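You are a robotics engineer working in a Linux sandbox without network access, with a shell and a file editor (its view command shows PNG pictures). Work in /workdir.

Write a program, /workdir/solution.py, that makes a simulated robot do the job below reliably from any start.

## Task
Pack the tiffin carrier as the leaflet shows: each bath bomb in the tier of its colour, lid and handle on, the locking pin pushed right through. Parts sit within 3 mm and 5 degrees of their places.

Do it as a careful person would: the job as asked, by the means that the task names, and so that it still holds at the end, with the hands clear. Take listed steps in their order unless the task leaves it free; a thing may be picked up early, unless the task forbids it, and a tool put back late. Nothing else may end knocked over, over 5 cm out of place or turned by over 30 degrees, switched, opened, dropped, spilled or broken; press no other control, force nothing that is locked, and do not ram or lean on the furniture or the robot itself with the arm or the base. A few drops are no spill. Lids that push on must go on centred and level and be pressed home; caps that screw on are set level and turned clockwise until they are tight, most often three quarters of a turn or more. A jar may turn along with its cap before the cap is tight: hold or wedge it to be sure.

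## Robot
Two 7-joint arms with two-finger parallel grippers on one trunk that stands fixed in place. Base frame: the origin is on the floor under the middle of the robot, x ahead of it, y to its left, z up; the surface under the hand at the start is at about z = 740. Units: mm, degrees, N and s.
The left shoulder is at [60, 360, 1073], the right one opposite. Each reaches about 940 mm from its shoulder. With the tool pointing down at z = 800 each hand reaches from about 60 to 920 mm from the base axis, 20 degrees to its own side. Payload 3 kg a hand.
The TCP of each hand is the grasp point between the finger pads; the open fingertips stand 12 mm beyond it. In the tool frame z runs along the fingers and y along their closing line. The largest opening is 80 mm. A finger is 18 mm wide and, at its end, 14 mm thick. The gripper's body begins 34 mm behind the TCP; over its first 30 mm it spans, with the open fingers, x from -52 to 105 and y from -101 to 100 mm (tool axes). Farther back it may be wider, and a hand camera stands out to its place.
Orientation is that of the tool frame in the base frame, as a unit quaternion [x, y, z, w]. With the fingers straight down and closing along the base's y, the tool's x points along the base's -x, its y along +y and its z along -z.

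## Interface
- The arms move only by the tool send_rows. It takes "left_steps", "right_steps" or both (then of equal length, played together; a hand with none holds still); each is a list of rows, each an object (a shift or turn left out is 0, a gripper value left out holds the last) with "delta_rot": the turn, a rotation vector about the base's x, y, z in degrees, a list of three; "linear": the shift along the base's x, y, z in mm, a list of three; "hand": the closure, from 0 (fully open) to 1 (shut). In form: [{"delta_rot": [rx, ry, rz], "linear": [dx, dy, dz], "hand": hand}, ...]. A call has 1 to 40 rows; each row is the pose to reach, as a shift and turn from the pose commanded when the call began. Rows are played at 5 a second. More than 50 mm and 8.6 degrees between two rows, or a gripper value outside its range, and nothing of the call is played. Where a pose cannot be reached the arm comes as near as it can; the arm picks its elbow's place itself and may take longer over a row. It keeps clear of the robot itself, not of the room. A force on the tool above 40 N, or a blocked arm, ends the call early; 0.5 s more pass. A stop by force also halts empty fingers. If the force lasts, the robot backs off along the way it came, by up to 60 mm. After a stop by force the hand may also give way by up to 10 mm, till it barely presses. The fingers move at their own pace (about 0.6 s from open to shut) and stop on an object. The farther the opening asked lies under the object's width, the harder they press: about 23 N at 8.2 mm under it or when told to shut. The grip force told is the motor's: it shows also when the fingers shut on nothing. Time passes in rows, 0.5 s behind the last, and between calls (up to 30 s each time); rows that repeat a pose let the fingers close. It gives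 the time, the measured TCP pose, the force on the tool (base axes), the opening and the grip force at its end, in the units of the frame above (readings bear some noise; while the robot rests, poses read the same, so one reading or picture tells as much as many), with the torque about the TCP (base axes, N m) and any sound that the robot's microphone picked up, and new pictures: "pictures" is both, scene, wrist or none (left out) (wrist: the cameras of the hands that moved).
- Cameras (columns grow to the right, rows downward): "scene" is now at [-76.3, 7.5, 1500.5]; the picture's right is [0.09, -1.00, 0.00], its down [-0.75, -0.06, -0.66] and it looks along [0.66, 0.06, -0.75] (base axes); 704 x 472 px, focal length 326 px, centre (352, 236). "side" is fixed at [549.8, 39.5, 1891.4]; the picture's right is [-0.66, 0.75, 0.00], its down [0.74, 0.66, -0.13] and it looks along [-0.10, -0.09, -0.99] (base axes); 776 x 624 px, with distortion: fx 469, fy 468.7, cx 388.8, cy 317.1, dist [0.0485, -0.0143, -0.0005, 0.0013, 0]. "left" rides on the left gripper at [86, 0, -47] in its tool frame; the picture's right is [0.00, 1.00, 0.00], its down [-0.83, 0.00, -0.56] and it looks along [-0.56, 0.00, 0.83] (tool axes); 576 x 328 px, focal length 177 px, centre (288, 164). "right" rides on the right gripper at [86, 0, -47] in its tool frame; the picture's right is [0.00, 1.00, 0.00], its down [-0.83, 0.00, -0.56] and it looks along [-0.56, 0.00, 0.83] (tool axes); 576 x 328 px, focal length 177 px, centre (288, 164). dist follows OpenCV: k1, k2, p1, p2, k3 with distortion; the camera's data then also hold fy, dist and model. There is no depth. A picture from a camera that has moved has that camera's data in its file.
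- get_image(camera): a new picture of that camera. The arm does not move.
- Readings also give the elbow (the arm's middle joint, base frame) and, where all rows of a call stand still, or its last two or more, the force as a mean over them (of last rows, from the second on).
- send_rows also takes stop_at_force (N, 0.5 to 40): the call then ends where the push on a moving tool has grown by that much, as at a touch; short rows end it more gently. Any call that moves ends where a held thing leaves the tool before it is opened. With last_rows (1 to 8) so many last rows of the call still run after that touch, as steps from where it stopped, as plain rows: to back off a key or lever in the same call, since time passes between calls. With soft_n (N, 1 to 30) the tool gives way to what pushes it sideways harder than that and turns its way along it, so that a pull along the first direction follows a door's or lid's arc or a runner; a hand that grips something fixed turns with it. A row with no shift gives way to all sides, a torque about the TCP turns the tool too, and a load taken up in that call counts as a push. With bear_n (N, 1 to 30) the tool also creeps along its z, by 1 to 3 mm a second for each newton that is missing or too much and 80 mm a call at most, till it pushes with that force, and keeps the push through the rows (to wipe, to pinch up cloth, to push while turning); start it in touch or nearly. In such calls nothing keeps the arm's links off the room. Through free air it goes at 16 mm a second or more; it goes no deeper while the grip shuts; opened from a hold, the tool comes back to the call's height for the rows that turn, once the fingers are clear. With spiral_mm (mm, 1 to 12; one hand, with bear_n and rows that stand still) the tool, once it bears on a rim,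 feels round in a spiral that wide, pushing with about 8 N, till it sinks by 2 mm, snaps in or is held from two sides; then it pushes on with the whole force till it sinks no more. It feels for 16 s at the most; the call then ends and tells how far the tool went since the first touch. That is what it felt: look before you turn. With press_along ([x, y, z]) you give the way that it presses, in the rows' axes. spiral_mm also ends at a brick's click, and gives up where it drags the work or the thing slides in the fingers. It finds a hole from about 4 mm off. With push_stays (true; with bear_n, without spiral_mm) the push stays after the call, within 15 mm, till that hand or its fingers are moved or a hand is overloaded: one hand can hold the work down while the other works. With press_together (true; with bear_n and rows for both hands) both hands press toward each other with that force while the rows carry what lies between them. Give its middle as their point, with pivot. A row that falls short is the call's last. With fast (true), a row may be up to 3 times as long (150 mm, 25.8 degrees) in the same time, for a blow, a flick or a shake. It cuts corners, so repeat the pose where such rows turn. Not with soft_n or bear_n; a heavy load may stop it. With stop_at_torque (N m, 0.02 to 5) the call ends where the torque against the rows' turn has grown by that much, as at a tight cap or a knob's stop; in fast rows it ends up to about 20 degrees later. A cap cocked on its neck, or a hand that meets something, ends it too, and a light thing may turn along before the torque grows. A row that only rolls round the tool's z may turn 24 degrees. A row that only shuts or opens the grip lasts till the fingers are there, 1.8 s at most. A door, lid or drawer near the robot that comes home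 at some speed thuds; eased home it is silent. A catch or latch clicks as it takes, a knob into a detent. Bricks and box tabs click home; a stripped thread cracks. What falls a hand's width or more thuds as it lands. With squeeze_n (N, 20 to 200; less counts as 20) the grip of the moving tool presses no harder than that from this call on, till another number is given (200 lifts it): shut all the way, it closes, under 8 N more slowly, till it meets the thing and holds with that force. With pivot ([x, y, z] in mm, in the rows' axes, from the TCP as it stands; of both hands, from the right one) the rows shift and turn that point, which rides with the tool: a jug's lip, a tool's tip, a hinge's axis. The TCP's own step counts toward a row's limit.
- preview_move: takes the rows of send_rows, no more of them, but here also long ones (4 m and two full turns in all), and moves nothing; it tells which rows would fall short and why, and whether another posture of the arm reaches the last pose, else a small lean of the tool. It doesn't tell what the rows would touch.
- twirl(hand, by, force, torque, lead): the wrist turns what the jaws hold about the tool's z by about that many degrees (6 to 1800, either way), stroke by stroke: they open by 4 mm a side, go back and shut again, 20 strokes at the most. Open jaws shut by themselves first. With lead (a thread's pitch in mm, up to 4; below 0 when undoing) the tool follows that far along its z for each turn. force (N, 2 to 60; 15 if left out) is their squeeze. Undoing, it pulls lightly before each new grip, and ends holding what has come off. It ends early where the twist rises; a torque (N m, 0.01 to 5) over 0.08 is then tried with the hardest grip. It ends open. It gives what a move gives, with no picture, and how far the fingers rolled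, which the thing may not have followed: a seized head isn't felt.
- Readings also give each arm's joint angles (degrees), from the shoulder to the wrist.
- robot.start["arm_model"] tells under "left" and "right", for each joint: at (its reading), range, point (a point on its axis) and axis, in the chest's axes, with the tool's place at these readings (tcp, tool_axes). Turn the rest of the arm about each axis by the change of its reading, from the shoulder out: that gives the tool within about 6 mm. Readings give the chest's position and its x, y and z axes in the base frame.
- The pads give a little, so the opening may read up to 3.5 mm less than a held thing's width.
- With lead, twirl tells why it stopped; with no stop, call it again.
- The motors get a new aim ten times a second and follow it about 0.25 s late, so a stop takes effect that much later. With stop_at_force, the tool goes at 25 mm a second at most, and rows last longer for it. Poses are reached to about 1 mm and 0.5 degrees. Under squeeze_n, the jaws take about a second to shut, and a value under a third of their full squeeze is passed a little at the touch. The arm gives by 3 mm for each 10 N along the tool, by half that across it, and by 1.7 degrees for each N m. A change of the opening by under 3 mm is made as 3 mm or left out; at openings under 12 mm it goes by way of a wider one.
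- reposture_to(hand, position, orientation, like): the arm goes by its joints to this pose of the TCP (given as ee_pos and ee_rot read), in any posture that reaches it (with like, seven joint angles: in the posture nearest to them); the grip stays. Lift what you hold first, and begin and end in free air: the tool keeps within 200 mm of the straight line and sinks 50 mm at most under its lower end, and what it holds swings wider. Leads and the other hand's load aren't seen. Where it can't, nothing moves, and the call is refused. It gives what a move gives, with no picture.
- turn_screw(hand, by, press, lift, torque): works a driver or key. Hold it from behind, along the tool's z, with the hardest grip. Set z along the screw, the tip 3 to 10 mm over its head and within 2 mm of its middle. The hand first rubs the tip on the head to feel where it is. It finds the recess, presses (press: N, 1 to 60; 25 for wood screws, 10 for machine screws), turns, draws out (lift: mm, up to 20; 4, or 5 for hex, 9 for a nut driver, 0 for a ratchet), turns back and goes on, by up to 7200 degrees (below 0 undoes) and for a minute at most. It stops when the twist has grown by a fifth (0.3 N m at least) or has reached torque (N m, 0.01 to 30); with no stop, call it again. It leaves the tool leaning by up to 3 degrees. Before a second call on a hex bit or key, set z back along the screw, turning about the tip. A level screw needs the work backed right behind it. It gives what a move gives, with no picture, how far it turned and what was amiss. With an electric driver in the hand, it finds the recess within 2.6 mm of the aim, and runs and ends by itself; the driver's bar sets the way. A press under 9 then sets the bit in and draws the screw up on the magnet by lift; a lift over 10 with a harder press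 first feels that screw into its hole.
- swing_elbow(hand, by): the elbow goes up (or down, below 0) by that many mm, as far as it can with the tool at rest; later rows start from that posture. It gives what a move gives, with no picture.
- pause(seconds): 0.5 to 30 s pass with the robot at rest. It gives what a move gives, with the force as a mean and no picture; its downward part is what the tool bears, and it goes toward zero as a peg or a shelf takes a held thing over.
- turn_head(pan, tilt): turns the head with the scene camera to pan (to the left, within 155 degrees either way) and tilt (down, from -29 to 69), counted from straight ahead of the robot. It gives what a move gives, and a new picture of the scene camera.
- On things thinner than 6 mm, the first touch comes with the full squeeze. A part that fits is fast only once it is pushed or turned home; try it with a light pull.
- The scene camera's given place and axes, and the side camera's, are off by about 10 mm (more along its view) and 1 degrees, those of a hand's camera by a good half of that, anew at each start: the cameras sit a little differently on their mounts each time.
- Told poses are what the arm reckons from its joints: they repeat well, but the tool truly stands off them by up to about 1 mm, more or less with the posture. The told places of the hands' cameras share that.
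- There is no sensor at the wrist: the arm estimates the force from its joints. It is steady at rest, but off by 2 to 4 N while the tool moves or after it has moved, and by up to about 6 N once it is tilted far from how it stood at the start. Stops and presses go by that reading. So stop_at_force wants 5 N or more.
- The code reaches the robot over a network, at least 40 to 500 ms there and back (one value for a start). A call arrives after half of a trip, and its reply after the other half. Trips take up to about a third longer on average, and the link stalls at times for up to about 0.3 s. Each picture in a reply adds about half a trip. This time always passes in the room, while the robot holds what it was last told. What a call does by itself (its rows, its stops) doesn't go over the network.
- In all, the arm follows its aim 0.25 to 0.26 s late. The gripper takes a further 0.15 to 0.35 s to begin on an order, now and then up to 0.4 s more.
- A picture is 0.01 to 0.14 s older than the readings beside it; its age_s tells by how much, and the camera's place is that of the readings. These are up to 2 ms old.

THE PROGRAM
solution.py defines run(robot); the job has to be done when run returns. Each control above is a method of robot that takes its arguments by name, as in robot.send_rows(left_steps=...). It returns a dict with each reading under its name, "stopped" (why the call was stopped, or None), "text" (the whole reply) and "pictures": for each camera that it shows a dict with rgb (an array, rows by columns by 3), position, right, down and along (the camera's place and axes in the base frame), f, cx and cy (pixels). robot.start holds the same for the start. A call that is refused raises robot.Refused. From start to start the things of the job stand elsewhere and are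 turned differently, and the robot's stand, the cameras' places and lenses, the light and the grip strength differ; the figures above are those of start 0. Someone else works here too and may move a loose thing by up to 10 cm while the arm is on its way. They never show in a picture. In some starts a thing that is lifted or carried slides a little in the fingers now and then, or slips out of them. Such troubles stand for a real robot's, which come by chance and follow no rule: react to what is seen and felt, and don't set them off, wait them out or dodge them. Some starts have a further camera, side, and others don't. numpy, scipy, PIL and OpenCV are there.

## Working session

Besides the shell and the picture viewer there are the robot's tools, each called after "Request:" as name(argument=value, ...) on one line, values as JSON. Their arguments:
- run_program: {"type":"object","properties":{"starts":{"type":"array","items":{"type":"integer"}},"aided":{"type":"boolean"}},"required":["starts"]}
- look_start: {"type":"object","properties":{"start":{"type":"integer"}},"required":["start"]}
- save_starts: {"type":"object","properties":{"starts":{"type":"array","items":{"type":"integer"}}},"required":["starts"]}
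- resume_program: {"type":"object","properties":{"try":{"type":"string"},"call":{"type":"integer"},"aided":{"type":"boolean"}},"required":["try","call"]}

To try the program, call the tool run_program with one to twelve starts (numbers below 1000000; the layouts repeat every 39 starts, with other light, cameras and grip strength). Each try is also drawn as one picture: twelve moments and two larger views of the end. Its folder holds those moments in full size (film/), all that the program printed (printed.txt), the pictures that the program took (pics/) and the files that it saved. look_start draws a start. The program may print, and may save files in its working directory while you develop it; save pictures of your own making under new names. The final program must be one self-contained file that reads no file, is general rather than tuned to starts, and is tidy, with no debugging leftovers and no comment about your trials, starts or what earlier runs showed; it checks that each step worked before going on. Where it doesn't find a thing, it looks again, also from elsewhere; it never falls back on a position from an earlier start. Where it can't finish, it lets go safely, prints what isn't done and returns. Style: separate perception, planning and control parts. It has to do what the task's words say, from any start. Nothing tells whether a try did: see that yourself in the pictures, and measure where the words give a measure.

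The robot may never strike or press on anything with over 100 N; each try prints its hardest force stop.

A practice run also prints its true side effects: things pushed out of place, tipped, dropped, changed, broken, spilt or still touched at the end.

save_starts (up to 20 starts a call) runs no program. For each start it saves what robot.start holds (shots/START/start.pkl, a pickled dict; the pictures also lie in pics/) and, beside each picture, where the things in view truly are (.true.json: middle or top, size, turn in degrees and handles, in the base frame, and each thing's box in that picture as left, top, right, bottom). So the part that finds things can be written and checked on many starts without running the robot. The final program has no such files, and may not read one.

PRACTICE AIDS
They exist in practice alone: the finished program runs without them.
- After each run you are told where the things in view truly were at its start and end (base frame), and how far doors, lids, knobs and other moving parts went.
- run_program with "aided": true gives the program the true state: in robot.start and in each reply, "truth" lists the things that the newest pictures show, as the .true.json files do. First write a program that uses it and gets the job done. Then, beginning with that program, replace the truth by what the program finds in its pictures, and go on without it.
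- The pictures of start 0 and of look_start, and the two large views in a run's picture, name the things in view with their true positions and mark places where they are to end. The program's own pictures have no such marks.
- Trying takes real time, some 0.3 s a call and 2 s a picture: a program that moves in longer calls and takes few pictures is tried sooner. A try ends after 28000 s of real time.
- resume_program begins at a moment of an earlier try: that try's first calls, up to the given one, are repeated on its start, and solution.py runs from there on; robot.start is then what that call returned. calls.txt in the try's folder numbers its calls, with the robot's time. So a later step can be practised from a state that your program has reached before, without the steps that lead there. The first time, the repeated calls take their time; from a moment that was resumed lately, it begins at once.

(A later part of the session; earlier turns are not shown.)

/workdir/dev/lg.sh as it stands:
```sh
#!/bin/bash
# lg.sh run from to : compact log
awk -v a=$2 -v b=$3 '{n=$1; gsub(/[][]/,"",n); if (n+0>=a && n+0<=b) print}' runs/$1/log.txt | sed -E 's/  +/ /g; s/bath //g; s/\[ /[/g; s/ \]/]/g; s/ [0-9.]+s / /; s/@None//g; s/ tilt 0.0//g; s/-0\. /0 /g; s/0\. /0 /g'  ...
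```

Request:
run_program(starts=[104,115,85,78,79,80,81,82,83,84], aided=true)

```text
start 104: the program ran to its end; ended at 1016 s after 462 calls; force stops 0; side effects: none; picture: runs/043_start104/film.png
truly, at the start (base frame, mm): tiffin frame middle [530.0, 200.0, 834.0], turned 168.0 degrees; green tier middle [652.0, 448.0, 759.0], turned -43.0 degrees; green bath bomb middle [456.0, 90.0, 751.0], turned -144.0 degrees; yellow tier middle [500.0, 327.0, 759.0], turned -7.0 degrees; yellow bath bomb middle [562.0, -33.0, 751.0], turned 48.0 degrees; pink tier middle [708.0, 296.0, 759.0], turned -32.0 degrees; pink bath bomb middle [421.0, -97.0, 751.0], turned -31.0 degrees; blue tier middle [458.0, 487.0, 759.0], turned -83.0 degrees; blue bath bomb middle [575.0, 76.0, 751.0], turned 113.0 degrees; tiffin lid middle [557.0, -237.0, 755.0], turned -64.0 degrees; tiffin handle middle [700.0, 112.0, 786.0], turned -111.0 degrees; locking pin middle [658.0, 124.0, 763.0], turned -111.0 degrees; handle rest middle [681.0, 119.0, 752.0], turned -111.0 degrees
truly, at the end (base frame, mm): tiffin frame middle [530.0, 201.0, 834.0], turned 167.0 degrees; green tier middle [530.0, 201.0, 765.0], turned -13.0 degrees; green bath bomb middle [531.0, 200.0, 764.0], turned -93.0 degrees; yellow tier middle [530.0, 201.0, 799.0], turned -13.0 degrees; yellow bath bomb middle [530.0, 201.0, 798.0], turned 61.0 degrees; pink tier middle [559.0, 338.0, 759.0], turned -46.0 degrees; pink bath bomb middle [557.0, 333.0, 751.0], turned 55.0 degrees; blue tier middle [458.0, 487.0, 759.0], turned -83.0 degrees; blue bath bomb middle [575.0, 76.0, 751.0], turned 113.0 degrees; tiffin lid middle [557.0, -237.0, 755.0], turned -64.0 degrees; tiffin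 handle middle [700.0, 112.0, 786.0], turned -111.0 degrees; locking pin middle [658.0, 124.0, 763.0], turned -111.0 degrees
calls 462 pics 133 undone [pink bath bomb, pink tier, blue bath bomb] troubles ['207:pink tier has left fingers', "217:pink tier isn't where it was", "227:pink tier isn't where it was", "237:pink tier isn't where it was", "248:pink tier isn't where it was", "260:pink tier isn't where it was", "269:pink tier isn't where it was", "282:pink tier isn't where it was"] moves []

start 115: the program ran to its end; ended at 722 s after 408 calls; force stops 0; side effects: none; picture: runs/043_start115/film.png
truly, at the start (base frame, mm): tiffin frame middle [592.0, 128.0, 834.0], turned -58.0 degrees; green tier middle [616.0, 463.0, 759.0], turned 54.0 degrees; green bath bomb middle [353.0, 110.0, 751.0], turned -178.0 degrees; yellow tier middle [438.0, 257.0, 759.0], turned 117.0 degrees; yellow bath bomb middle [402.0, -275.0, 751.0], turned 177.0 degrees; pink tier middle [630.0, 296.0, 759.0], turned -85.0 degrees; pink bath bomb middle [394.0, 26.0, 751.0], turned -16.0 degrees; blue tier middle [456.0, 473.0, 759.0], turned -110.0 degrees; blue bath bomb middle [392.0, -53.0, 751.0], turned 105.0 degrees; tiffin lid middle [526.0, -244.0, 755.0], turned -89.0 degrees; tiffin handle middle [690.0, -48.0, 782.0], turned 170.0 degrees; locking pin middle [657.0, -144.0, 745.0], turned 80.0 degrees; handle rest middle [621.0, -60.0, 752.0], turned -98.0 degrees; leaflet middle [863.0, 138.0, 873.0], turned -88.0 degrees
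truly, at the end (base frame, mm): tiffin frame middle [591.0, 128.0, 834.0], turned -58.0 degrees; green tier middle [591.0, 129.0, 765.0], turned -57.0 degrees; green bath bomb middle [591.0, 128.0, 764.0], turned 110.0 degrees; yellow tier middle [591.0, 128.0, 799.0], turned 122.0 degrees; yellow bath bomb middle [590.0, 128.0, 798.0], turned 174.0 degrees; pink tier middle [591.0, 128.0, 833.0], turned -58.0 degrees; pink bath bomb middle [590.0, 129.0, 832.0], turned 32.0 degrees; blue tier middle [591.0, 127.0, 867.0], turned -57.0 degrees; blue bath bomb middle [591.0, 127.0, 866.0], turned 156.0 degrees; tiffin lid middle [592.0, 127.0, 895.0], turned -71.0 degrees; tiffin handle middle [592.0, 128.0, 942.0], turned 122.0 degrees; locking pin middle [589.0, 130.0, 916.0], turned 123.0 degrees
calls 408 pics 129 undone [] troubles [] moves []

start 85: the program ran to its end; ended at 725 s after 448 calls; force stops 0; side effects: none; picture: runs/043_start85/film.png
truly, at the start (base frame, mm): tiffin frame middle [497.0, 24.0, 834.0], turned 4.0 degrees; green tier middle [628.0, 379.0, 759.0], turned -160.0 degrees; green bath bomb middle [390.0, -16.0, 751.0], turned -22.0 degrees; yellow tier middle [316.0, 167.0, 759.0], turned 58.0 degrees; yellow bath bomb middle [437.0, -210.0, 751.0], turned -149.0 degrees; pink tier middle [533.0, 177.0, 759.0], turned 104.0 degrees; pink bath bomb middle [356.0, -105.0, 751.0], turned 137.0 degrees; blue tier middle [321.0, 357.0, 759.0], turned 60.0 degrees; blue bath bomb middle [436.0, -115.0, 751.0], turned -9.0 degrees; tiffin lid middle [589.0, -346.0, 755.0], turned 45.0 degrees; tiffin handle middle [618.0, -134.0, 778.0], turned -103.0 degrees; locking pin middle [517.0, -148.0, 763.0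], turned -89.0 degrees; handle rest middle [540.0, -144.0, 752.0], turned -89.0 degrees; leaflet middle [780.0, -59.0, 873.0], turned -86.0 degrees
truly, at the end (base frame, mm): tiffin frame middle [498.0, 25.0, 834.0], turned 7.0 degrees; green tier middle [498.0, 26.0, 765.0], turned -173.0 degrees; green bath bomb middle [497.0, 25.0, 764.0], turned -23.0 degrees; yellow tier middle [498.0, 26.0, 799.0], turned 7.0 degrees; yellow bath bomb middle [499.0, 24.0, 798.0], turned 147.0 degrees; pink tier middle [497.0, 25.0, 833.0], turned -173.0 degrees; pink bath bomb middle [496.0, 26.0, 832.0], turned -123.0 degrees; blue tier middle [497.0, 26.0, 867.0], turned 7.0 degrees; blue bath bomb middle [496.0, 25.0, 866.0], turned -19.0 degrees; tiffin lid middle [497.0, 26.0, 895.0], turned 59.0 degrees; tiffin handle middle [499.0, 25.0, 942.0], turned -173.0 degrees; locking pin middle [495.0, 24.0, 916.0], turned -173.0 degrees
calls 448 pics 135 undone [] troubles [] moves []

start 78: the program ran to its end; ended at 596 s after 381 calls; force stops 0; side effects: none; picture: runs/043_start78/film.png
truly, at the start (base frame, mm): tiffin frame middle [644.0, 48.0, 834.0], turned 86.0 degrees; green tier middle [724.0, 439.0, 759.0], turned -61.0 degrees; green bath bomb middle [449.0, -9.0, 751.0], turned -10.0 degrees; yellow tier middle [525.0, 249.0, 759.0], turned -100.0 degrees; yellow bath bomb middle [452.0, -192.0, 751.0], turned 158.0 degrees; pink tier middle [652.0, 247.0, 759.0], turned 175.0 degrees; pink bath bomb middle [386.0, -90.0, 751.0], turned -137.0 degrees; blue tier middle [539.0, 418.0, 759.0], turned -142.0 degrees; blue bath bomb middle [531.0, -39.0, 751.0], turned -112.0 degrees; tiffin lid middle [536.0, -355.0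, 755.0], turned 97.0 degrees; tiffin handle middle [593.0, -155.0, 786.0], turned -79.0 degrees; locking pin middle [552.0, -167.0, 763.0], turned -79.0 degrees; handle rest middle [574.0, -159.0, 752.0], turned -79.0 degrees; leaflet middle [869.0, 126.0, 873.0], turned -97.0 degrees
truly, at the end (base frame, mm): tiffin frame middle [644.0, 47.0, 834.0], turned 87.0 degrees; green tier middle [644.0, 48.0, 765.0], turned -93.0 degrees; green bath bomb middle [643.0, 48.0, 764.0], turned -41.0 degrees; yellow tier middle [644.0, 48.0, 799.0], turned -92.0 degrees; yellow bath bomb middle [644.0, 48.0, 798.0], turned 177.0 degrees; pink tier middle [645.0, 48.0, 833.0], turned 87.0 degrees; pink bath bomb middle [645.0, 48.0, 832.0], turned 121.0 degrees; blue tier middle [644.0, 47.0, 867.0], turned -92.0 degrees; blue bath bomb middle [643.0, 49.0, 866.0], turned -36.0 degrees; tiffin lid middle [644.0, 47.0, 895.0], turned 135.0 degrees; tiffin handle middle [645.0, 48.0, 942.0], turned -92.0 degrees; locking pin middle [644.0, 45.0, 916.0], turned -93.0 degrees
calls 381 pics 127 undone [] troubles [] moves []

start 79: the program ran to its end; ended at 701 s after 417 calls; force stops 0; side effects: none; picture: runs/043_start79/film.png
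truly, at the start (base frame, mm): tiffin frame middle [582.0, 65.0, 834.0], turned 84.0 degrees; green tier middle [562.0, 415.0, 759.0], turned -95.0 degrees; green bath bomb middle [287.0, 2.0, 751.0], turned 94.0 degrees; yellow tier middle [367.0, 98.0, 759.0], turned 90.0 degrees; yellow bath bomb middle [288.0, -210.0, 751.0], turned 171.0 degrees; pink tier middle [569.0, 221.0, 759.0], turned -89.0 degrees; pink bath bomb middle [363.0, -44.0, 751.0], turned -21.0 degrees; blue tier middle [333.0, 251.0, 759.0], turned 177.0 degrees; blue bath bomb middle [480.0, 39.0, 751.0], turned -179.0 degrees; tiffin lid middle [426.0, -218.0, 755.0], turned -108.0 degrees; tiffin handle middle [599.0, -177.0, 778.0], turned -112.0 degrees; locking pin middle [536.0, -154.0, 763.0], turned -79.0 degrees; handle rest middle [558.0, -146.0, 752.0], turned -79.0 degrees; leaflet middle [789.0, 44.0, 873.0], turned -92.0 degrees
truly, at the end (base frame, mm): tiffin frame middle [582.0, 65.0, 834.0], turned 84.0 degrees; green tier middle [583.0, 65.0, 765.0], turned -96.0 degrees; green bath bomb middle [583.0, 65.0, 764.0], turned 90.0 degrees; yellow tier middle [582.0, 64.0, 799.0], turned -96.0 degrees; yellow bath bomb middle [583.0, 63.0, 798.0], turned 1.0 degrees; pink tier middle [583.0, 65.0, 833.0], turned -96.0 degrees; pink bath bomb middle [582.0, 63.0, 832.0], turned -17.0 degrees; blue tier middle [583.0, 65.0, 867.0], turned 84.0 degrees; blue bath bomb middle [583.0, 64.0, 866.0], turned 74.0 degrees; tiffin lid middle [584.0, 65.0, 895.0], turned -104.0 degrees; tiffin handle middle [583.0, 65.0, 942.0], turned -96.0 degrees; locking pin middle [582.0, 62.0, 916.0], turned -96.0 degrees
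calls 417 pics 139 undone [] troubles ["155:yellow tier isn't over its place"] moves []

start 80: the program ran to its end; ended at 718 s after 424 calls; force stops 0; side effects: none; picture: runs/043_start80/film.png
truly, at the start (base frame, mm): tiffin frame middle [460.0, 53.0, 834.0], turned 81.0 degrees; green tier middle [586.0, 359.0, 759.0], turned -88.0 degrees; green bath bomb middle [322.0, -22.0, 751.0], turned -16.0 degrees; yellow tier middle [355.0, 231.0, 759.0], turned 78.0 degrees; yellow bath bomb middle [383.0, -223.0, 751.0], turned -74.0 degrees; pink tier middle [589.0, 163.0, 759.0], turned 178.0 degrees; pink bath bomb middle [310.0, -99.0, 751.0], turned 105.0 degrees; blue tier middle [357.0, 370.0, 759.0], turned -80.0 degrees; blue bath bomb middle [454.0, -58.0, 751.0], turned 7.0 degrees; tiffin lid middle [592.0, -257.0, 755.0], turned -109.0 degrees; tiffin handle middle [605.0, -64.0, 782.0], turned 139.0 degrees; locking pin middle [521.0, -110.0, 745.0], turned -80.0 degrees; leaflet middle [795.0, 93.0, 873.0], turned -91.0 degrees; handle rest middle [566.0, -92.0, 752.0], turned -76.0 degrees
truly, at the end (base frame, mm): tiffin frame middle [458.0, 55.0, 834.0], turned 83.0 degrees; green tier middle [458.0, 55.0, 765.0], turned -97.0 degrees; green bath bomb middle [459.0, 55.0, 764.0], turned -27.0 degrees; yellow tier middle [458.0, 54.0, 799.0], turned 83.0 degrees; yellow bath bomb middle [458.0, 53.0, 798.0], turned -48.0 degrees; pink tier middle [459.0, 54.0, 833.0], turned 83.0 degrees; pink bath bomb middle [459.0, 53.0, 832.0], turned 8.0 degrees; blue tier middle [458.0, 54.0, 867.0], turned -97.0 degrees; blue bath bomb middle [461.0, 54.0, 866.0], turned -73.0 degrees; tiffin lid middle [458.0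, 54.0, 895.0], turned -78.0 degrees; tiffin handle middle [458.0, 55.0, 942.0], turned 83.0 degrees; locking pin middle [458.0, 51.0, 916.0], turned -97.0 degrees
calls 424 pics 136 undone [] troubles ['142:yellow bomb stayed in fingers'] moves []

start 81: the program ran to its end; ended at 717 s after 427 calls; force stops 0; side effects: none; picture: runs/043_start81/film.png
truly, at the start (base frame, mm): tiffin frame middle [597.0, 156.0, 834.0], turned -102.0 degrees; green tier middle [761.0, 459.0, 759.0], turned -23.0 degrees; green bath bomb middle [492.0, 47.0, 751.0], turned -82.0 degrees; yellow tier middle [544.0, 318.0, 759.0], turned -7.0 degrees; yellow bath bomb middle [527.0, -150.0, 751.0], turned 117.0 degrees; pink tier middle [761.0, 197.0, 759.0], turned 149.0 degrees; pink bath bomb middle [639.0, -82.0, 751.0], turned -65.0 degrees; blue tier middle [578.0, 467.0, 759.0], turned -62.0 degrees; blue bath bomb middle [600.0, 15.0, 751.0], turned 96.0 degrees; tiffin lid middle [725.0, -215.0, 755.0], turned -138.0 degrees; tiffin handle middle [862.0, -119.0, 778.0], turned 72.0 degrees; locking pin middle [741.0, -65.0, 753.0], turned -96.0 degrees; handle rest middle [736.0, -27.0, 752.0], turned -96.0 degrees
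truly, at the end (base frame, mm): tiffin frame middle [597.0, 156.0, 834.0], turned -102.0 degrees; green tier middle [598.0, 157.0, 765.0], turned -101.0 degrees; yellow tier middle [597.0, 157.0, 799.0], turned -101.0 degrees; yellow bath bomb middle [598.0, 157.0, 798.0], turned 14.0 degrees; pink tier middle [598.0, 156.0, 833.0], turned 78.0 degrees; pink bath bomb middle [596.0, 157.0, 832.0], turned 125.0 degrees; blue tier middle [597.0, 157.0, 867.0], turned -102.0 degrees; blue bath bomb middle [597.0, 157.0, 866.0], turned 49.0 degrees; tiffin lid middle [597.0, 156.0, 895.0], turned -114.0 degrees; tiffin handle middle [597.0, 157.0, 942.0], turned 78.0 degrees; locking pin middle [597.0, 153.0, 916.0], turned -101.0 degrees
calls 427 pics 145 undone [] troubles ["284:blue tier can't be made out in hand"] moves []

start 82: the program ran to its end; ended at 839 s after 469 calls; force stops 0; side effects: none; picture: runs/043_start82/film.png
truly, at the start (base frame, mm): tiffin frame middle [404.0, 64.0, 834.0], turned -83.0 degrees; green tier middle [652.0, 400.0, 759.0], turned 122.0 degrees; green bath bomb middle [299.0, 49.0, 751.0], turned -141.0 degrees; yellow tier middle [353.0, 204.0, 759.0], turned -76.0 degrees; yellow bath bomb middle [290.0, -161.0, 751.0], turned 80.0 degrees; pink tier middle [497.0, 266.0, 759.0], turned 146.0 degrees; pink bath bomb middle [297.0, -46.0, 751.0], turned -2.0 degrees; blue tier middle [314.0, 400.0, 759.0], turned 79.0 degrees; blue bath bomb middle [464.0, -97.0, 751.0], turned 20.0 degrees; tiffin lid middle [579.0, -262.0, 755.0], turned -100.0 degrees; tiffin handle middle [596.0, -146.0, 778.0], turned 52.0 degrees; locking pin middle [577.0, -40.0, 763.0], turned -81.0 degrees; leaflet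 middle [803.0, 2.0, 873.0], turned -94.0 degrees; handle rest middle [599.0, -33.0, 752.0], turned -81.0 degrees
truly, at the end (base frame, mm): tiffin frame middle [404.0, 64.0, 834.0], turned -83.0 degrees; green tier middle [404.0, 65.0, 765.0], turned 97.0 degrees; green bath bomb middle [404.0, 65.0, 764.0], turned -174.0 degrees; yellow tier middle [404.0, 64.0, 799.0], turned -83.0 degrees; yellow bath bomb middle [401.0, 65.0, 798.0], turned 96.0 degrees; pink tier middle [404.0, 65.0, 833.0], turned 97.0 degrees; pink bath bomb middle [404.0, 65.0, 832.0], turned -76.0 degrees; blue tier middle [404.0, 64.0, 867.0], turned 97.0 degrees; blue bath bomb middle [404.0, 65.0, 866.0], turned -54.0 degrees; tiffin lid middle [404.0, 64.0, 895.0], turned -65.0 degrees; tiffin handle middle [403.0, 65.0, 942.0], turned 97.0 degrees; locking pin middle [404.0, 61.0, 916.0], turned -83.0 degrees
calls 469 pics 142 undone [] troubles ['213:pink tier has left fingers', '220:an earlier step has come undone'] moves []

start 83: the program ran to its end; ended at 780 s after 389 calls; force stops 0; side effects: none; picture: runs/043_start83/film.png
truly, at the start (base frame, mm): tiffin frame middle [480.0, 19.0, 834.0], turned -3.0 degrees; green tier middle [596.0, 369.0, 759.0], turned 84.0 degrees; green bath bomb middle [330.0, 28.0, 751.0], turned -179.0 degrees; yellow tier middle [419.0, 145.0, 759.0], turned -98.0 degrees; yellow bath bomb middle [360.0, -296.0, 751.0], turned -70.0 degrees; pink tier middle [592.0, 156.0, 759.0], turned -162.0 degrees; pink bath bomb middle [446.0, -210.0, 751.0], turned 153.0 degrees; blue tier middle [420.0, 287.0, 759.0], turned -114.0 degrees; blue bath bomb middle [518.0, -97.0, 751.0], turned -48.0 degrees;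 tiffin lid middle [496.0, -331.0, 755.0], turned 176.0 degrees; tiffin handle middle [548.0, -220.0, 778.0], turned 0.0 degrees; locking pin middle [614.0, -140.0, 763.0], turned -62.0 degrees; handle rest middle [633.0, -126.0, 752.0], turned -62.0 degrees; leaflet middle [852.0, 3.0, 873.0], turned -93.0 degrees
truly, at the end (base frame, mm): tiffin frame middle [481.0, 19.0, 834.0], turned -3.0 degrees; green tier middle [481.0, 20.0, 765.0], turned -3.0 degrees; green bath bomb middle [480.0, 21.0, 764.0], turned 93.0 degrees; yellow tier middle [482.0, 20.0, 799.0], turned 177.0 degrees; yellow bath bomb middle [479.0, 19.0, 798.0], turned -129.0 degrees; pink tier middle [481.0, 20.0, 833.0], turned 177.0 degrees; pink bath bomb middle [480.0, 19.0, 832.0], turned 119.0 degrees; blue tier middle [481.0, 19.0, 867.0], turned 177.0 degrees; blue bath bomb middle [483.0, 20.0, 866.0], turned -122.0 degrees; tiffin lid middle [481.0, 19.0, 895.0], turned -133.0 degrees; tiffin handle middle [481.0, 19.0, 942.0], turned -3.0 degrees; locking pin middle [478.0, 20.0, 916.0], turned 177.0 degrees
calls 389 pics 124 undone [] troubles [] moves []

start 84: the program ran to its end; ended at 677 s after 389 calls; force stops 0; side effects: none; picture: runs/043_start84/film.png
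truly, at the start (base frame, mm): tiffin frame middle [741.0, 162.0, 834.0], turned -124.0 degrees; green tier middle [817.0, 505.0, 759.0], turned 84.0 degrees; green bath bomb middle [564.0, 101.0, 751.0], turned -142.0 degrees; yellow tier middle [561.0, 289.0, 759.0], turned -121.0 degrees; yellow bath bomb middle [478.0, -113.0, 751.0], turned -87.0 degrees; pink tier middle [723.0, 354.0, 759.0], turned -62.0 degrees; pink bath bomb middle [487.0, 14.0, 751.0], turned 123.0 degrees; blue tier middle [641.0, 536.0, 759.0], turned -106.0 degrees; blue bath bomb middle [601.0, 7.0, 751.0], turned 53.0 degrees; tiffin lid middle [663.0, -259.0, 755.0], turned -166.0 degrees; tiffin handle middle [788.0, -78.0, 753.0], turned -62.0 degrees; locking pin middle [686.0, -91.0, 763.0], turned -86.0 degrees; handle rest middle [709.0, -86.0, 752.0], turned -86.0 degrees
truly, at the end (base frame, mm): tiffin frame middle [740.0, 162.0, 834.0], turned -124.0 degrees; green tier middle [740.0, 163.0, 765.0], turned 56.0 degrees; green bath bomb middle [741.0, 162.0, 764.0], turned -167.0 degrees; yellow tier middle [740.0, 162.0, 799.0], turned -125.0 degrees; yellow bath bomb middle [739.0, 162.0, 798.0], turned -58.0 degrees; pink tier middle [740.0, 162.0, 833.0], turned -125.0 degrees; pink bath bomb middle [739.0, 162.0, 832.0], turned 72.0 degrees; blue tier middle [740.0, 161.0, 867.0], turned -125.0 degrees; blue bath bomb middle [739.0, 161.0, 866.0], turned 55.0 degrees; tiffin lid middle [740.0, 161.0, 895.0], turned -130.0 degrees; tiffin handle middle [740.0, 163.0, 942.0], turned -125.0 degrees; locking pin middle [738.0, 159.0, 916.0], turned -125.0 degrees
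calls 389 pics 126 undone [] troubles ["298:handle can't be taken as it seems to lie"] moves []
```

```bash
cd /workdir; cp -r src /tmp/src_043; dev/lg.sh 043_start104 195 240 'slide True\|route\|cpu\|elbow\|left \[\|grip\|reposture' 220; ls runs/043_start104/pics | sed -n 60,90p
```

```text
[195] in_tier 57 pink tier True [-0.5 -1.] ERR [1.1 0.7 -0.8]
[195] ADVANCE pink tier None []
[199] pic [58] pink tier [709.1 296.5 740.] yaw -32.3 sup 0.82/135 ERR [1.1 0.5 0.] -0.3
[199] in_tier 58 pink tier True [-0.5 -1.] ERR [1.1 0.9 -0.8]
[201] pic [58, 59] pink tier [708.9 296.9 740.] yaw -32.4 sup 0.81/274 ERR [0.9 0.9 0.] -0.4
[205] pic [60] pink tier@left slip [0 0.6 1.3 0 0 -0.2] sup 0.75/144 ERR [0.8 0.3 -0.5] 0.1
[207] STOPPED send_rows stopped in row 15 (left hand): the held thing left the tool; the commanded pose is now the
[207] SOUND ['heard: thud']
[207] LOSE pink tier {'name': 'pink tier', 'centre': [538.0, 293.0, 788.0], 'size': [108.0, 88.0, 38.0], 'yaw': -5.0, 'tilt': 123, 'foot_top_z': [734.0, 841.0]}
[207] TROUBLE the pink tier has left the fingers
[207] ADVANCE pink tier None [pink tier]
[211] track [61, 62] pink tier@frame [0 0 135.6] yaw 0.0 sup 0.05/203 ERR [-29.3 -135.8 135.6] 32.3 T180
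[211] FIND [61, 62] pink tier 0.6861313868613139 ERR [-0.4 -1.7 0.] 9.8 T180
[214] track [61, 62, 63] pink tier@frame [0 0 135.6] yaw 0.0 sup 0.05/265 ERR [-29.3 -135.8 135.6] 32.3 T180
[214] FIND [61, 62, 63] pink tier 0.748792270531401 ERR [0.6 -0.7 0.] -7.5 T180
[214] ADVANCE pink tier None []
[217] FIND [64] pink tier 0.0 ERR [0.6 -0.7 0.] -7.5 T180
[217] LOSE pink tier {'name': 'pink tier', 'centre': [559.0, 338.0, 759.0], 'size': [108.0, 88.0, 38.0], 'yaw': -46.0, 'tilt': 180, 'foot_top_z': [740.0, 778.0]}
[217] TROUBLE the pink tier isn't where it was
[217] ADVANCE pink tier None [pink tier]
[221] track [65, 66] pink tier@frame [0 0 81.2] yaw 0.0 sup 0.04/131 ERR [-29.3 -135.8 81.2] 32.3 T180
[221] FIND [65, 66] pink tier 0.6666666666666666 ERR [0.1 -0.7 0.] 10.4 T180
[224] track [65, 66, 67] pink tier@frame [0 0 73.8] yaw 0.0 sup 0.02/166 ERR [-29.3 -135.8 73.8] 32.3 T180
[224] FIND [65, 66, 67] pink tier 0.6919431279620853 ERR [0.6 -0.3 0.] 11.6 T180
[224] FALLEN [65, 66, 67] pink tier [559.6 337.7 740.] yaw 145.6 0.0 ERR [0.6 -0.3 0.] 11.6 T180 4s
[224] ADVANCE pink tier None []
[227] FIND [68] pink tier 0.0 ERR [0.6 -0.3 0.] 11.6 T180
[227] LOSE pink tier {'name': 'pink tier', 'centre': [559.0, 338.0, 759.0], 'size': [108.0, 88.0, 38.0], 'yaw': -46.0, 'tilt': 180, 'foot_top_z': [740.0, 778.0]}
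[227] TROUBLE the pink tier isn't where it was
[227] ADVANCE pink tier None [pink tier]
[231] track [69, 70] pink tier@frame [0 0 73.8] yaw 0.0 sup 0.04/129 ERR [-29.3 -135.8 73.8] 32.3 T180
[231] FIND [69, 70] pink tier 0.7021276595744681 ERR [0.1 -0.8 0.] 6.8 T180
[234] track [69, 70, 71] pink tier@frame [0 0 81.2] yaw 0.0 sup 0.03/176 ERR [-29.3 -135.8 81.2] 32.3 T180
[234] FIND [69, 70, 71] pink tier 0.6714285714285714 ERR [0.7 0.4 0.] 9.7 T180
[234] FALLEN [69, 70, 71] pink tier [559.7 338.4 740.] yaw -36.3 0.0 ERR [0.7 0.4 0.] 9.7 T180 4s
[234] ADVANCE pink tier None []
[237] FIND [72] pink tier 0.0 ERR [0.7 0.4 0.] 9.7 T180
[237] LOSE pink tier {'name': 'pink tier', 'centre': [559.0, 338.0, 759.0], 'size': [108.0, 88.0, 38.0], 'yaw': -46.0, 'tilt': 180, 'foot_top_z': [740.0, 778.0]}
[237] TROUBLE the pink tier isn't where it was
[237] ADVANCE pink tier None [pink tier]
114_left.png
117_left.json
117_left.png
119_left.json
119_left.png
124_left.json
124_left.png
130_left.json
130_left.png
132_left.json
132_left.png
134_left.json
134_left.png
137_left.json
137_left.png
140_left.json
140_left.png
141_left.json
141_left.png
147_left.json
147_left.png
154_left.json
154_left.png
156_left.json
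156_left.png
160_left.json
160_left.png
165_left.json
165_left.png
167_left.json
167_left.png
```

View /workdir/runs/043_start104/film.png

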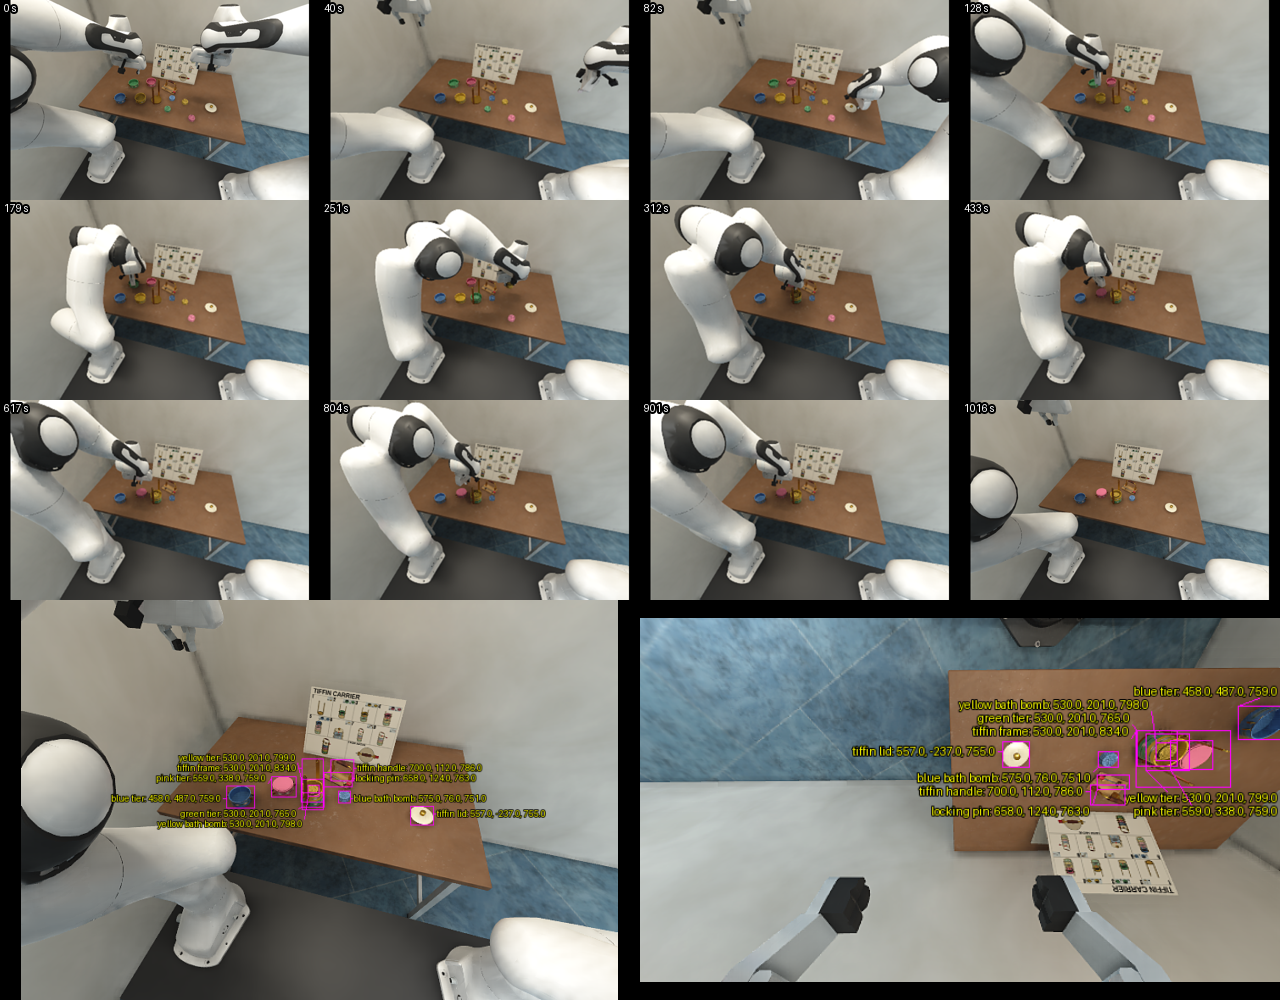

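```bash
cd /workdir; for d in runs/0[2-4]*; do f=$d/printed.txt; [ -f $f ] || continue; grep -q "left the tool\|has left" $f || continue; echo "== $d $(grep -h 'undone' $f | cut -c1-90)"; grep -h -B3 "TROUBLE.*has left" $f | grep "LOSE\|STOPPED\|INJECT" | cut -c1-170 | head -4; done 2>/dev/null | head -150; ls runs | wc -l
```

```text
== runs/027_start4 calls 467 pics 145 undone [] troubles ['179:the pink bath bomb has left the fingers', "282
== runs/027_start6 calls 419 pics 139 undone [] troubles ["175:the pink bath bomb can't be made out in the ha
== runs/027_start7 calls 439 pics 113 undone [blue bath bomb, blue tier] troubles ['217:the left arm was stop
== runs/028_start11 calls 516 pics 155 undone [] troubles ['101:left arm was stopped on its way: stopped in ',
== runs/028_start37 calls 419 pics 113 undone [pink bath bomb, pink tier, blue bath bomb] troubles ['177:left 
== runs/030_start8 calls 564 pics 171 undone [green bath bomb] troubles ['85:green tier has left fingers', '9
== runs/031_start15 calls 456 pics 144 undone [] troubles ['221:blue bomb stayed in fingers', '231:blue bomb s
== runs/031_start18 calls 202 pics 55 undone [green tier, yellow bath bomb, yellow tier] troubles ['76:green b
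== runs/031_start21 calls 528 pics 161 undone [blue bath bomb] troubles ['95:fingers missed green bomb', '106:
== runs/031_start23 calls 412 pics 133 undone [yellow bath bomb] troubles ["153:yellow tier isn't over its pla
== runs/036_start17 calls 1358 pics 344 undone [green tier] troubles ['97:green bomb has moved', '167:green ti
== runs/040_start1 calls 730 pics 183 undone [green bath bomb, lid, handle] troubles ['94:green tier has left
== runs/040_start12 calls 608 pics 182 undone [] troubles ['132:yellow bomb has left fingers', '180:yellow tie
== runs/040_start13 calls 219 pics 57 undone [green tier, yellow bath bomb, yellow tier] troubles ['105:green 
== runs/040_start14 calls 395 pics 90 undone [green bath bomb, green tier, yellow bath bomb] troubles ['111:gr
== runs/040_start2 calls 655 pics 168 undone [locking pin] troubles ['106:green tier has left fingers', '224:
== runs/040_start9 calls 338 pics 98 undone [yellow bath bomb, yellow tier, pink bath bomb] troubles ['132:ye
== runs/041_start1 calls 721 pics 207 undone [green bath bomb, lid, handle] troubles ['103:green tier has lef
== runs/041_start10 calls 263 pics 79 undone [yellow bath bomb, yellow tier, pink bath bomb] troubles ['136:ye
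== runs/041_start12 calls 323 pics 84 undone [yellow bath bomb, yellow tier, pink bath bomb] troubles ['131:ye
== runs/041_start2 calls 518 pics 152 undone [] troubles ['108:green tier has left fingers', '225:pink bomb h
== runs/041_start3 calls 395 pics 117 undone [lid, handle, locking pin] troubles ['115:green tier has left fi
== runs/041_start6 calls 428 pics 133 undone [green bath bomb, green tier, yellow bath bomb] troubles ['109:g
== runs/042_start102 calls 476 pics 147 undone [] troubles ["189:yellow tier isn't over its place", "215:pink b
== runs/042_start103 calls 442 pics 138 undone [] troubles ['337:lid has left fingers'] moves []
== runs/042_start97 calls 605 pics 180 undone [] troubles ['136:yellow bomb has left fingers', "245:pink tier 
== runs/043_start104 calls 462 pics 133 undone [pink bath bomb, pink tier, blue bath bomb] troubles ['207:pink 
== runs/043_start82 calls 469 pics 142 undone [] troubles ['213:pink tier has left fingers', '220:an earlier s
118
```

```bash
cd /workdir; cat dev/tail.py; cat dev/x4.py; cat dev/show.py
```

```text
# ---------------- development instrumentation ----------------
import time as _time, traceback as _tb, pickle as _pk, base64 as _b64, functools as _ft
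np.set_printoptions(suppress=True, linewidth=200, precision=1)
_LOG = open("log.txt", "w"); _N = {"calls": 0, "pics": 0}; _P = []; _VIEWS = []
def _log(*a): _print(f"[{_N['calls']}]", *a, file=_LOG, flush=True)
class _Count:
    def __init__(s, r): s._r = r; s.start = r.start; s.Refused = r.Refused
    def __getattr__(s, n):
        f = getattr(s._r, n)
        def g(**k):
            _N["calls"] += 1; out = f(**k)
            if n == "get_image": _N["pics"] += 1
            if out.get("stopped"): _log("  STOPPED", n, out["stopped"][:90])
            if out.get("truth"): _N["truth"] = out["truth"]
            m = [l for l in out.get("text", "").splitlines() if "sound" in l.lower() or "heard" in l.lower()]
            if m: _log("  SOUND", m)
            return out
        return g
def _wrap(cls, name, before=None, after=None):
    f = getattr(cls, name)
    @_ft.wraps(f)
    def g(self, *a, **k):
        if before: before(self, *a, **k)
        t = _time.process_time(); r = f(self, *a, **k)
        if after: after(self, r, _time.process_time() - t, *a, **k)
        return r
    setattr(cls, name, g)
def _rel(t):
    p = _P[0]
    if t.parent in HANDS: return f"{t}@{t.parent} slip {difference(t.pose @ p.grasp.tool, np.eye(4))}"
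    return f"{t}@{t.parent} {t.pose[:3,3]} yaw {bearing(t.pose[:,0]):.1f} tilt {angle_between(t.pose[:3,2],Z):.1f}"
def _state(p):
    return dict(things={t.name: (str(t.parent), t.pose) for t in p.scene.things}, eyes={h: (e.correction, e.table_hues) for h, e in p.rig.eyes.items()},
                grasp=p.grasp and tuple(p.grasp), model=p.rig.arm_model, calls=_N["calls"], chest=(p.rig.reading["chest position"], p.rig.reading["chest axes"]))
def _save(p): _pk.dump(_state(p), open(f"state{_N['calls']}.pkl", "wb"))
def _restore(p, st):
    by = {t.name: t for t in p.scene.things}; by.update({"None": None, "left": "left", "right": "right"})
    for n, (par, po) in st["things"].items(): by[n].parent, by[n].pose, by[n].gripped = by[par], po, po
    for h, (c, hu) in st["eyes"].items(): p.rig.eyes[h].correction, p.rig.eyes[h].table_hues = c, hu
    p.grasp = st["grasp"] and Grasp(*st["grasp"]); _N["calls"] = st["calls"]
def _truths():
    t = _N.get("truth") or []
    if isinstance(t, dict): t = t.get("things", list(t.values()))
    return {x["name"].replace("tiffin ", ""): x for x in t}
def _err(t):
    x = _truths().get(t.name)
    if not x or not t.known: return ""
    P = _P[0].placed(t); c = carry(P, (t.corners.min(0) + t.corners.max(0)) / 2)
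    return f" ERR {c - x['centre']}" + ("" if t.twins is ROUND else f" {wrap(bearing(P[:, 0]) - x['yaw'], 180):.1f}") + (f" T{x['tilt']}" if x["tilt"] else "")
_LAST = {}
def _view_after(s, v, t, hand):
    v.index = _N["pics"]; _VIEWS.append(dict(index=v.index, hand=hand, tools=dict(v.tools), openings=v.openings, calls=_N["calls"], before=_state(_P[0]), truth=_truths()))
    by = {x.name: x for x in _P[0].scene.things}
    for n, x in _truths().items():
        th = by.get(n); now = np.array([*x["centre"], x["yaw"], x["tilt"]])
        if th is None or th.holder is not None or th.parent is not None: _LAST.pop(n, None); continue
        if n in _LAST and (norm(now[:3] - _LAST[n][:3]) > 4 or abs(wrap(now[3] - _LAST[n][3])) > 4):
            _log("  TRUEMOVE", n, _LAST[n], "->", now, "tool", v.tools[hand][:3, 3]); _N.setdefault("moves", []).append(f"{_N['calls']}:{n}:{norm(now[:3] - _LAST[n][:3]):.0f}")
        _LAST[n] = now
def _measure_after(s, r, t, views, x):
    _log("    pic", [v.index for v in views], f"{_rel(x)} sup %.2f/%d" % s.scene.support(views, x) + _err(x))
    for v in views: _VIEWS[v.index - 1]["after"] = _state(s)
def _slide_after(s, r, t, hand, target, guard=None):
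    if guard: _log("    slide", r, "miss", difference(target, s.tools[hand]), "F", np.array(s.reading[hand + "_contact_force"]))
def _note(s, r, t, views, x, *a, **k): _VIEWS[(views[-1] if isinstance(views, list) else views).index - 1]["after"] = _state(_P[0])
_wrap(Rig, "view", after=_view_after)
_wrap(Rig, "slide", after=_slide_after)
_wrap(Rig, "grip", after=lambda s, r, t, h, o: _log("    grip", h, round(o, 1), "->", r, s.reading[h + "_grasp_force"]))
_wrap(Rig, "reposture", after=lambda s, r, t, h, j: _log("    reposture", h, s.joints(h)))
_wrap(Packer, "measure", after=_measure_after)
_wrap(Packer, "go", after=lambda s, r, t, h, tool: _log("  go" if r else "  NOROUTE", h, tool[:3, 3].round(), f"{t:.1f}s", s.rig.miss(h, tool), s.rig.joints(h).round().astype(int), "dq", np.abs(s.rig.joints(h) - s.planner.posture(h, tool)).max().round()))
_wrap(Packer, "advance", before=lambda s, st: (_save(s), _pk.dump(_VIEWS, open("views.pkl", "wb")), _log("ADVANCE", st.part, st.part.parent, list(s.astray))), after=lambda s, r, t, st: _log(f"  cpu {t:.0f}s", *([seated(st), _err(st.part)] if st.part.parent is st.target else [])))
_wrap(Packer, "align", before=lambda s, st, stop, *a: _log("  align", stop[:3, 3]), after=lambda s, r, t, st, stop, *a: _log("    left", difference(s.planner.goal(st, stop), s.placed(st.part))))
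_wrap(Packer, "compare", after=lambda s, r, t, st, drag=None: st.target and (np.ndim(drag) or st.part is s.scene.pin) and _log("    at", (inv(s.placed(st.target)) @ s.placed(st.part))[:3, 3], _err(st.target), *([_rel(st.part), _err(st.part)] if st.part is s.scene.pin else [])))
_wrap(Packer, "lose", before=lambda s, t, *a: _log("  LOSE", t, _truths().get(t.name)))
_wrap(Scene, "find_in_hand", after=lambda s, r, t, v, p: _log("    FIND_IN_HAND", p, r))
_wrap(Scene, "find", after=lambda s, r, t, v, x, *a, **k: _N.get("surveyed") and _log("    FIND", [w.index for w in v], x, r, _err(x)))
_wrap(Scene, "find_fallen", after=lambda s, r, t, v, x, *a, **k: _log("    FALLEN", [w.index for w in v], _rel(x), round(r, 2), _err(x), f"{t:.0f}s"))
_wrap(Scene, "find_in_tier", after=lambda s, r, t, v, x, tier: (_note(s, r, t, v, x), _log("    in_tier", v.index, tier, r, x.pose[:2, 3], _err(x))))
_wrap(Scene, "track", after=lambda s, r, t, v, x, *a: isinstance(x.parent, Thing) and (_note(s, r, t, v, x), _log("    track", [w.index for w in v], _rel(x), "sup %.2f/%d" % s.support(v, x), _err(x))))
_wrap(Packer, "survey", after=lambda s, r, t: (_N.update(surveyed=1), _log(f"survey {t:.0f}s", *[difference(e.correction, np.eye(4)) for e in s.rig.eyes.values()], *["\n   " + _rel(x) for x in s.scene.known()])))
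_init = Trouble.__init__
def _ti(s, *a): _init(s, *a); _log("  TROUBLE", *a); _N.setdefault("troubles", []).append(f"{_N['calls']}:{a[0].replace('the ','').replace('bath ','')[:44]}")
Trouble.__init__ = _ti
import builtins; _print = builtins.print
def print(*a): _log("  PRINT", *a) if not str(a[0]).startswith("Trying") else None
def run(robot):
    st = _pk.loads(_b64.b64decode(RESUME)) if RESUME else None
    r = _Count(robot)
    if st: r.start = dict(robot.start, arm_model=st["model"])
    if st and "left_ee_pos" not in r.start: r.start.update(robot.pause(seconds=0.5))
    p = Packer(r); _P.append(p)
    if st: _restore(p, st); p.survey = lambda: None; _N["surveyed"] = 1
    try:
        try: (experiment if "experiment" in globals() else Packer.work)(p)
        except Trouble: pass
        p.finish()
    except Exception: _log(_tb.format_exc()); _print("EXC", _tb.format_exc().splitlines()[-1][:150])
    _pk.dump(_VIEWS, open("views.pkl", "wb")); _save(p)
    _print("calls", _N["calls"], "pics", _N["pics"], "undone", [s.part for s in p.steps if not seated(s)][:3], "troubles", _N.get("troubles", [])[:8], "moves", _N.get("moves", [])[:5])
_wrap(Planner, "route", after=lambda s, r, t, h, e: r and _log("    route", h, s.rig.tools[h][:3, 3].round(), *[l[-1][:3, 3].round() for l in r], [len(l) for l in r], f"{t:.0f}s"))
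_wrap(Rig, "raise_elbow", after=lambda s, r, t, h, by: _log("    elbow", h, round(by), np.array(_P[0].planner.twist(h)), s.joints(h).round().astype(int)))
_wrap(Packer, "measure_load", after=lambda s, r, t, views: _measure_after(s, r, t, views, s.scene.held()))
def experiment(p):
    """Normal work, but some parts are let slip at chosen moments, to practise the recovery."""
    rig, sc = p.rig, p.scene
    key = round(rig.reading["left_ee_pos"][0] * 10 + rig.reading["right_ee_pos"][1] * 10) % 3
    plans = [{"green tier": ("align", 0), "pink bath bomb": ("align", 0), "lid": ("align", 0), "locking pin": ("stroke", 3)},
             {"yellow bath bomb": ("aside", 35), "pink tier": ("align", 0), "handle": ("align", 0), "locking pin": ("align", 0)},
             {"green tier": ("aside", 80), "blue tier": ("stroke", 1), "lid": ("aside", 60), "handle": ("stroke", 1), "locking pin": ("stroke", 2)}]
    plan = plans[PLAN(rig)]; _print("plan", PLAN(rig)); count = Counter()
    def slip(part):
        hand = part.parent; _log("  INJECT", part, plan.pop(part.name))
        rig.grip(hand, rig.openings[hand] + 5); rig.robot.pause(seconds=1); rig.grip(hand, 0)
    align, slide = p.align, rig.slide
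    def new_align(step, stop):
        kind, n = plan.get(step.part.name, (None, 0))
        if step.target and kind in ("align", "aside"):
            align(step, stop)
            if kind == "aside": slide(step.part.parent, p.planner.goal(step, shift(y=n) @ stop) @ inv(step.part.pose))
            slip(step.part); p.check_hold()
        align(step, stop); count["free"] = step.target is not None and any(stop is w[step.free - 1] for w in step.ways); count["n"] = 0
    def new_slide(hand, target, guard=None):
        part = sc.held(); r = slide(hand, target, guard)
        if part and count["free"] and guard == GUARD and plan.get(part.name, (None,))[0] == "stroke":
            count["n"] += 1
            if count["n"] == plan[part.name][1]: slip(part)
        if not part: count["free"] = False
        return r
    p.align, rig.slide = new_align, new_slide
    Packer.work(p)
def PLAN(rig): return int(abs(rig.reading["left_ee_pos"][0]) * 10 + abs(rig.reading["right_ee_pos"][1]) * 10) % 3 if "k" not in _N else _N["k"]
_p0 = PLAN
def PLAN(rig): return _N.setdefault("k", _p0(rig))
# show.py run index[:thing,thing] ... [opts sc=2 cols=3 when=after full=1 raw=1]
exec(open('/workdir/dev/common.py').read())
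def restore(sc,eyes,st):
    by={t.name:t for t in sc.things}; by.update({'None':None,'left':'left','right':'right'})
    for n,(par,po) in st['things'].items(): by[n].parent,by[n].pose,by[n].gripped=by[par],po,po
    for h,(c,hu) in st['eyes'].items(): eyes[h].correction,eyes[h].table_hues=c,hu
    return by
def load(run,i,when='after',sc=None,eyes=None):
    RR=pickle.load(open(f'runs/{run}/views.pkl','rb')); R=RR[i-1]
    fs=sorted((f for f in glob.glob(f'runs/{run}/pics/*.png') if re.search('left|right',f) and '/000_' not in f),key=lambda f:int(f.split('/')[-1].split('_')[0])); f=fs[i-1-len(RR)]
    if sc is None:
        sc=Scene(); eyes={h:Eye() for h in HANDS}; restore(sc,eyes,R.get(when,R['before']))
    j=json.load(open(f.replace('.png','.json'))); j['rgb']=np.array(Image.open(f).convert('RGB'))
    return View(j,eyes[R['hand']],R['hand'],R['tools'],R['openings']),sc,eyes
def named(sc,n): return [t for t in sc.things if all(w in t.name for w in n.split('_'))][0]
if __name__=='__main__' and 'show' in sys.argv[0]:
    o=dict(a.split('=') for a in sys.argv[2:] if '=' in a); ims=[]
    for a in sys.argv[2:]:
        if '=' in a: continue
        i,*n=a.split(':'); v,sc,_=load(sys.argv[1],int(i),o.get('when','after'))
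        th=[named(sc,x) for x in n[0].split(',')] if n else sc.known()
        if 'raw' in o: th=[]
        im=overlay(v,sc,th,sc=float(o.get('sc',2)),full=not n or 'full' in o,gain=float(o.get('gain',1.3)))
        if 'box' in o: im=im.crop([float(x)*float(o.get('sc',2)) for x in o['box'].split(',')])
        ImageDraw.Draw(im).text((2,2),i,fill=(255,255,0)); ims.append(im)
    sheet(ims,int(o.get('cols',3)))
```

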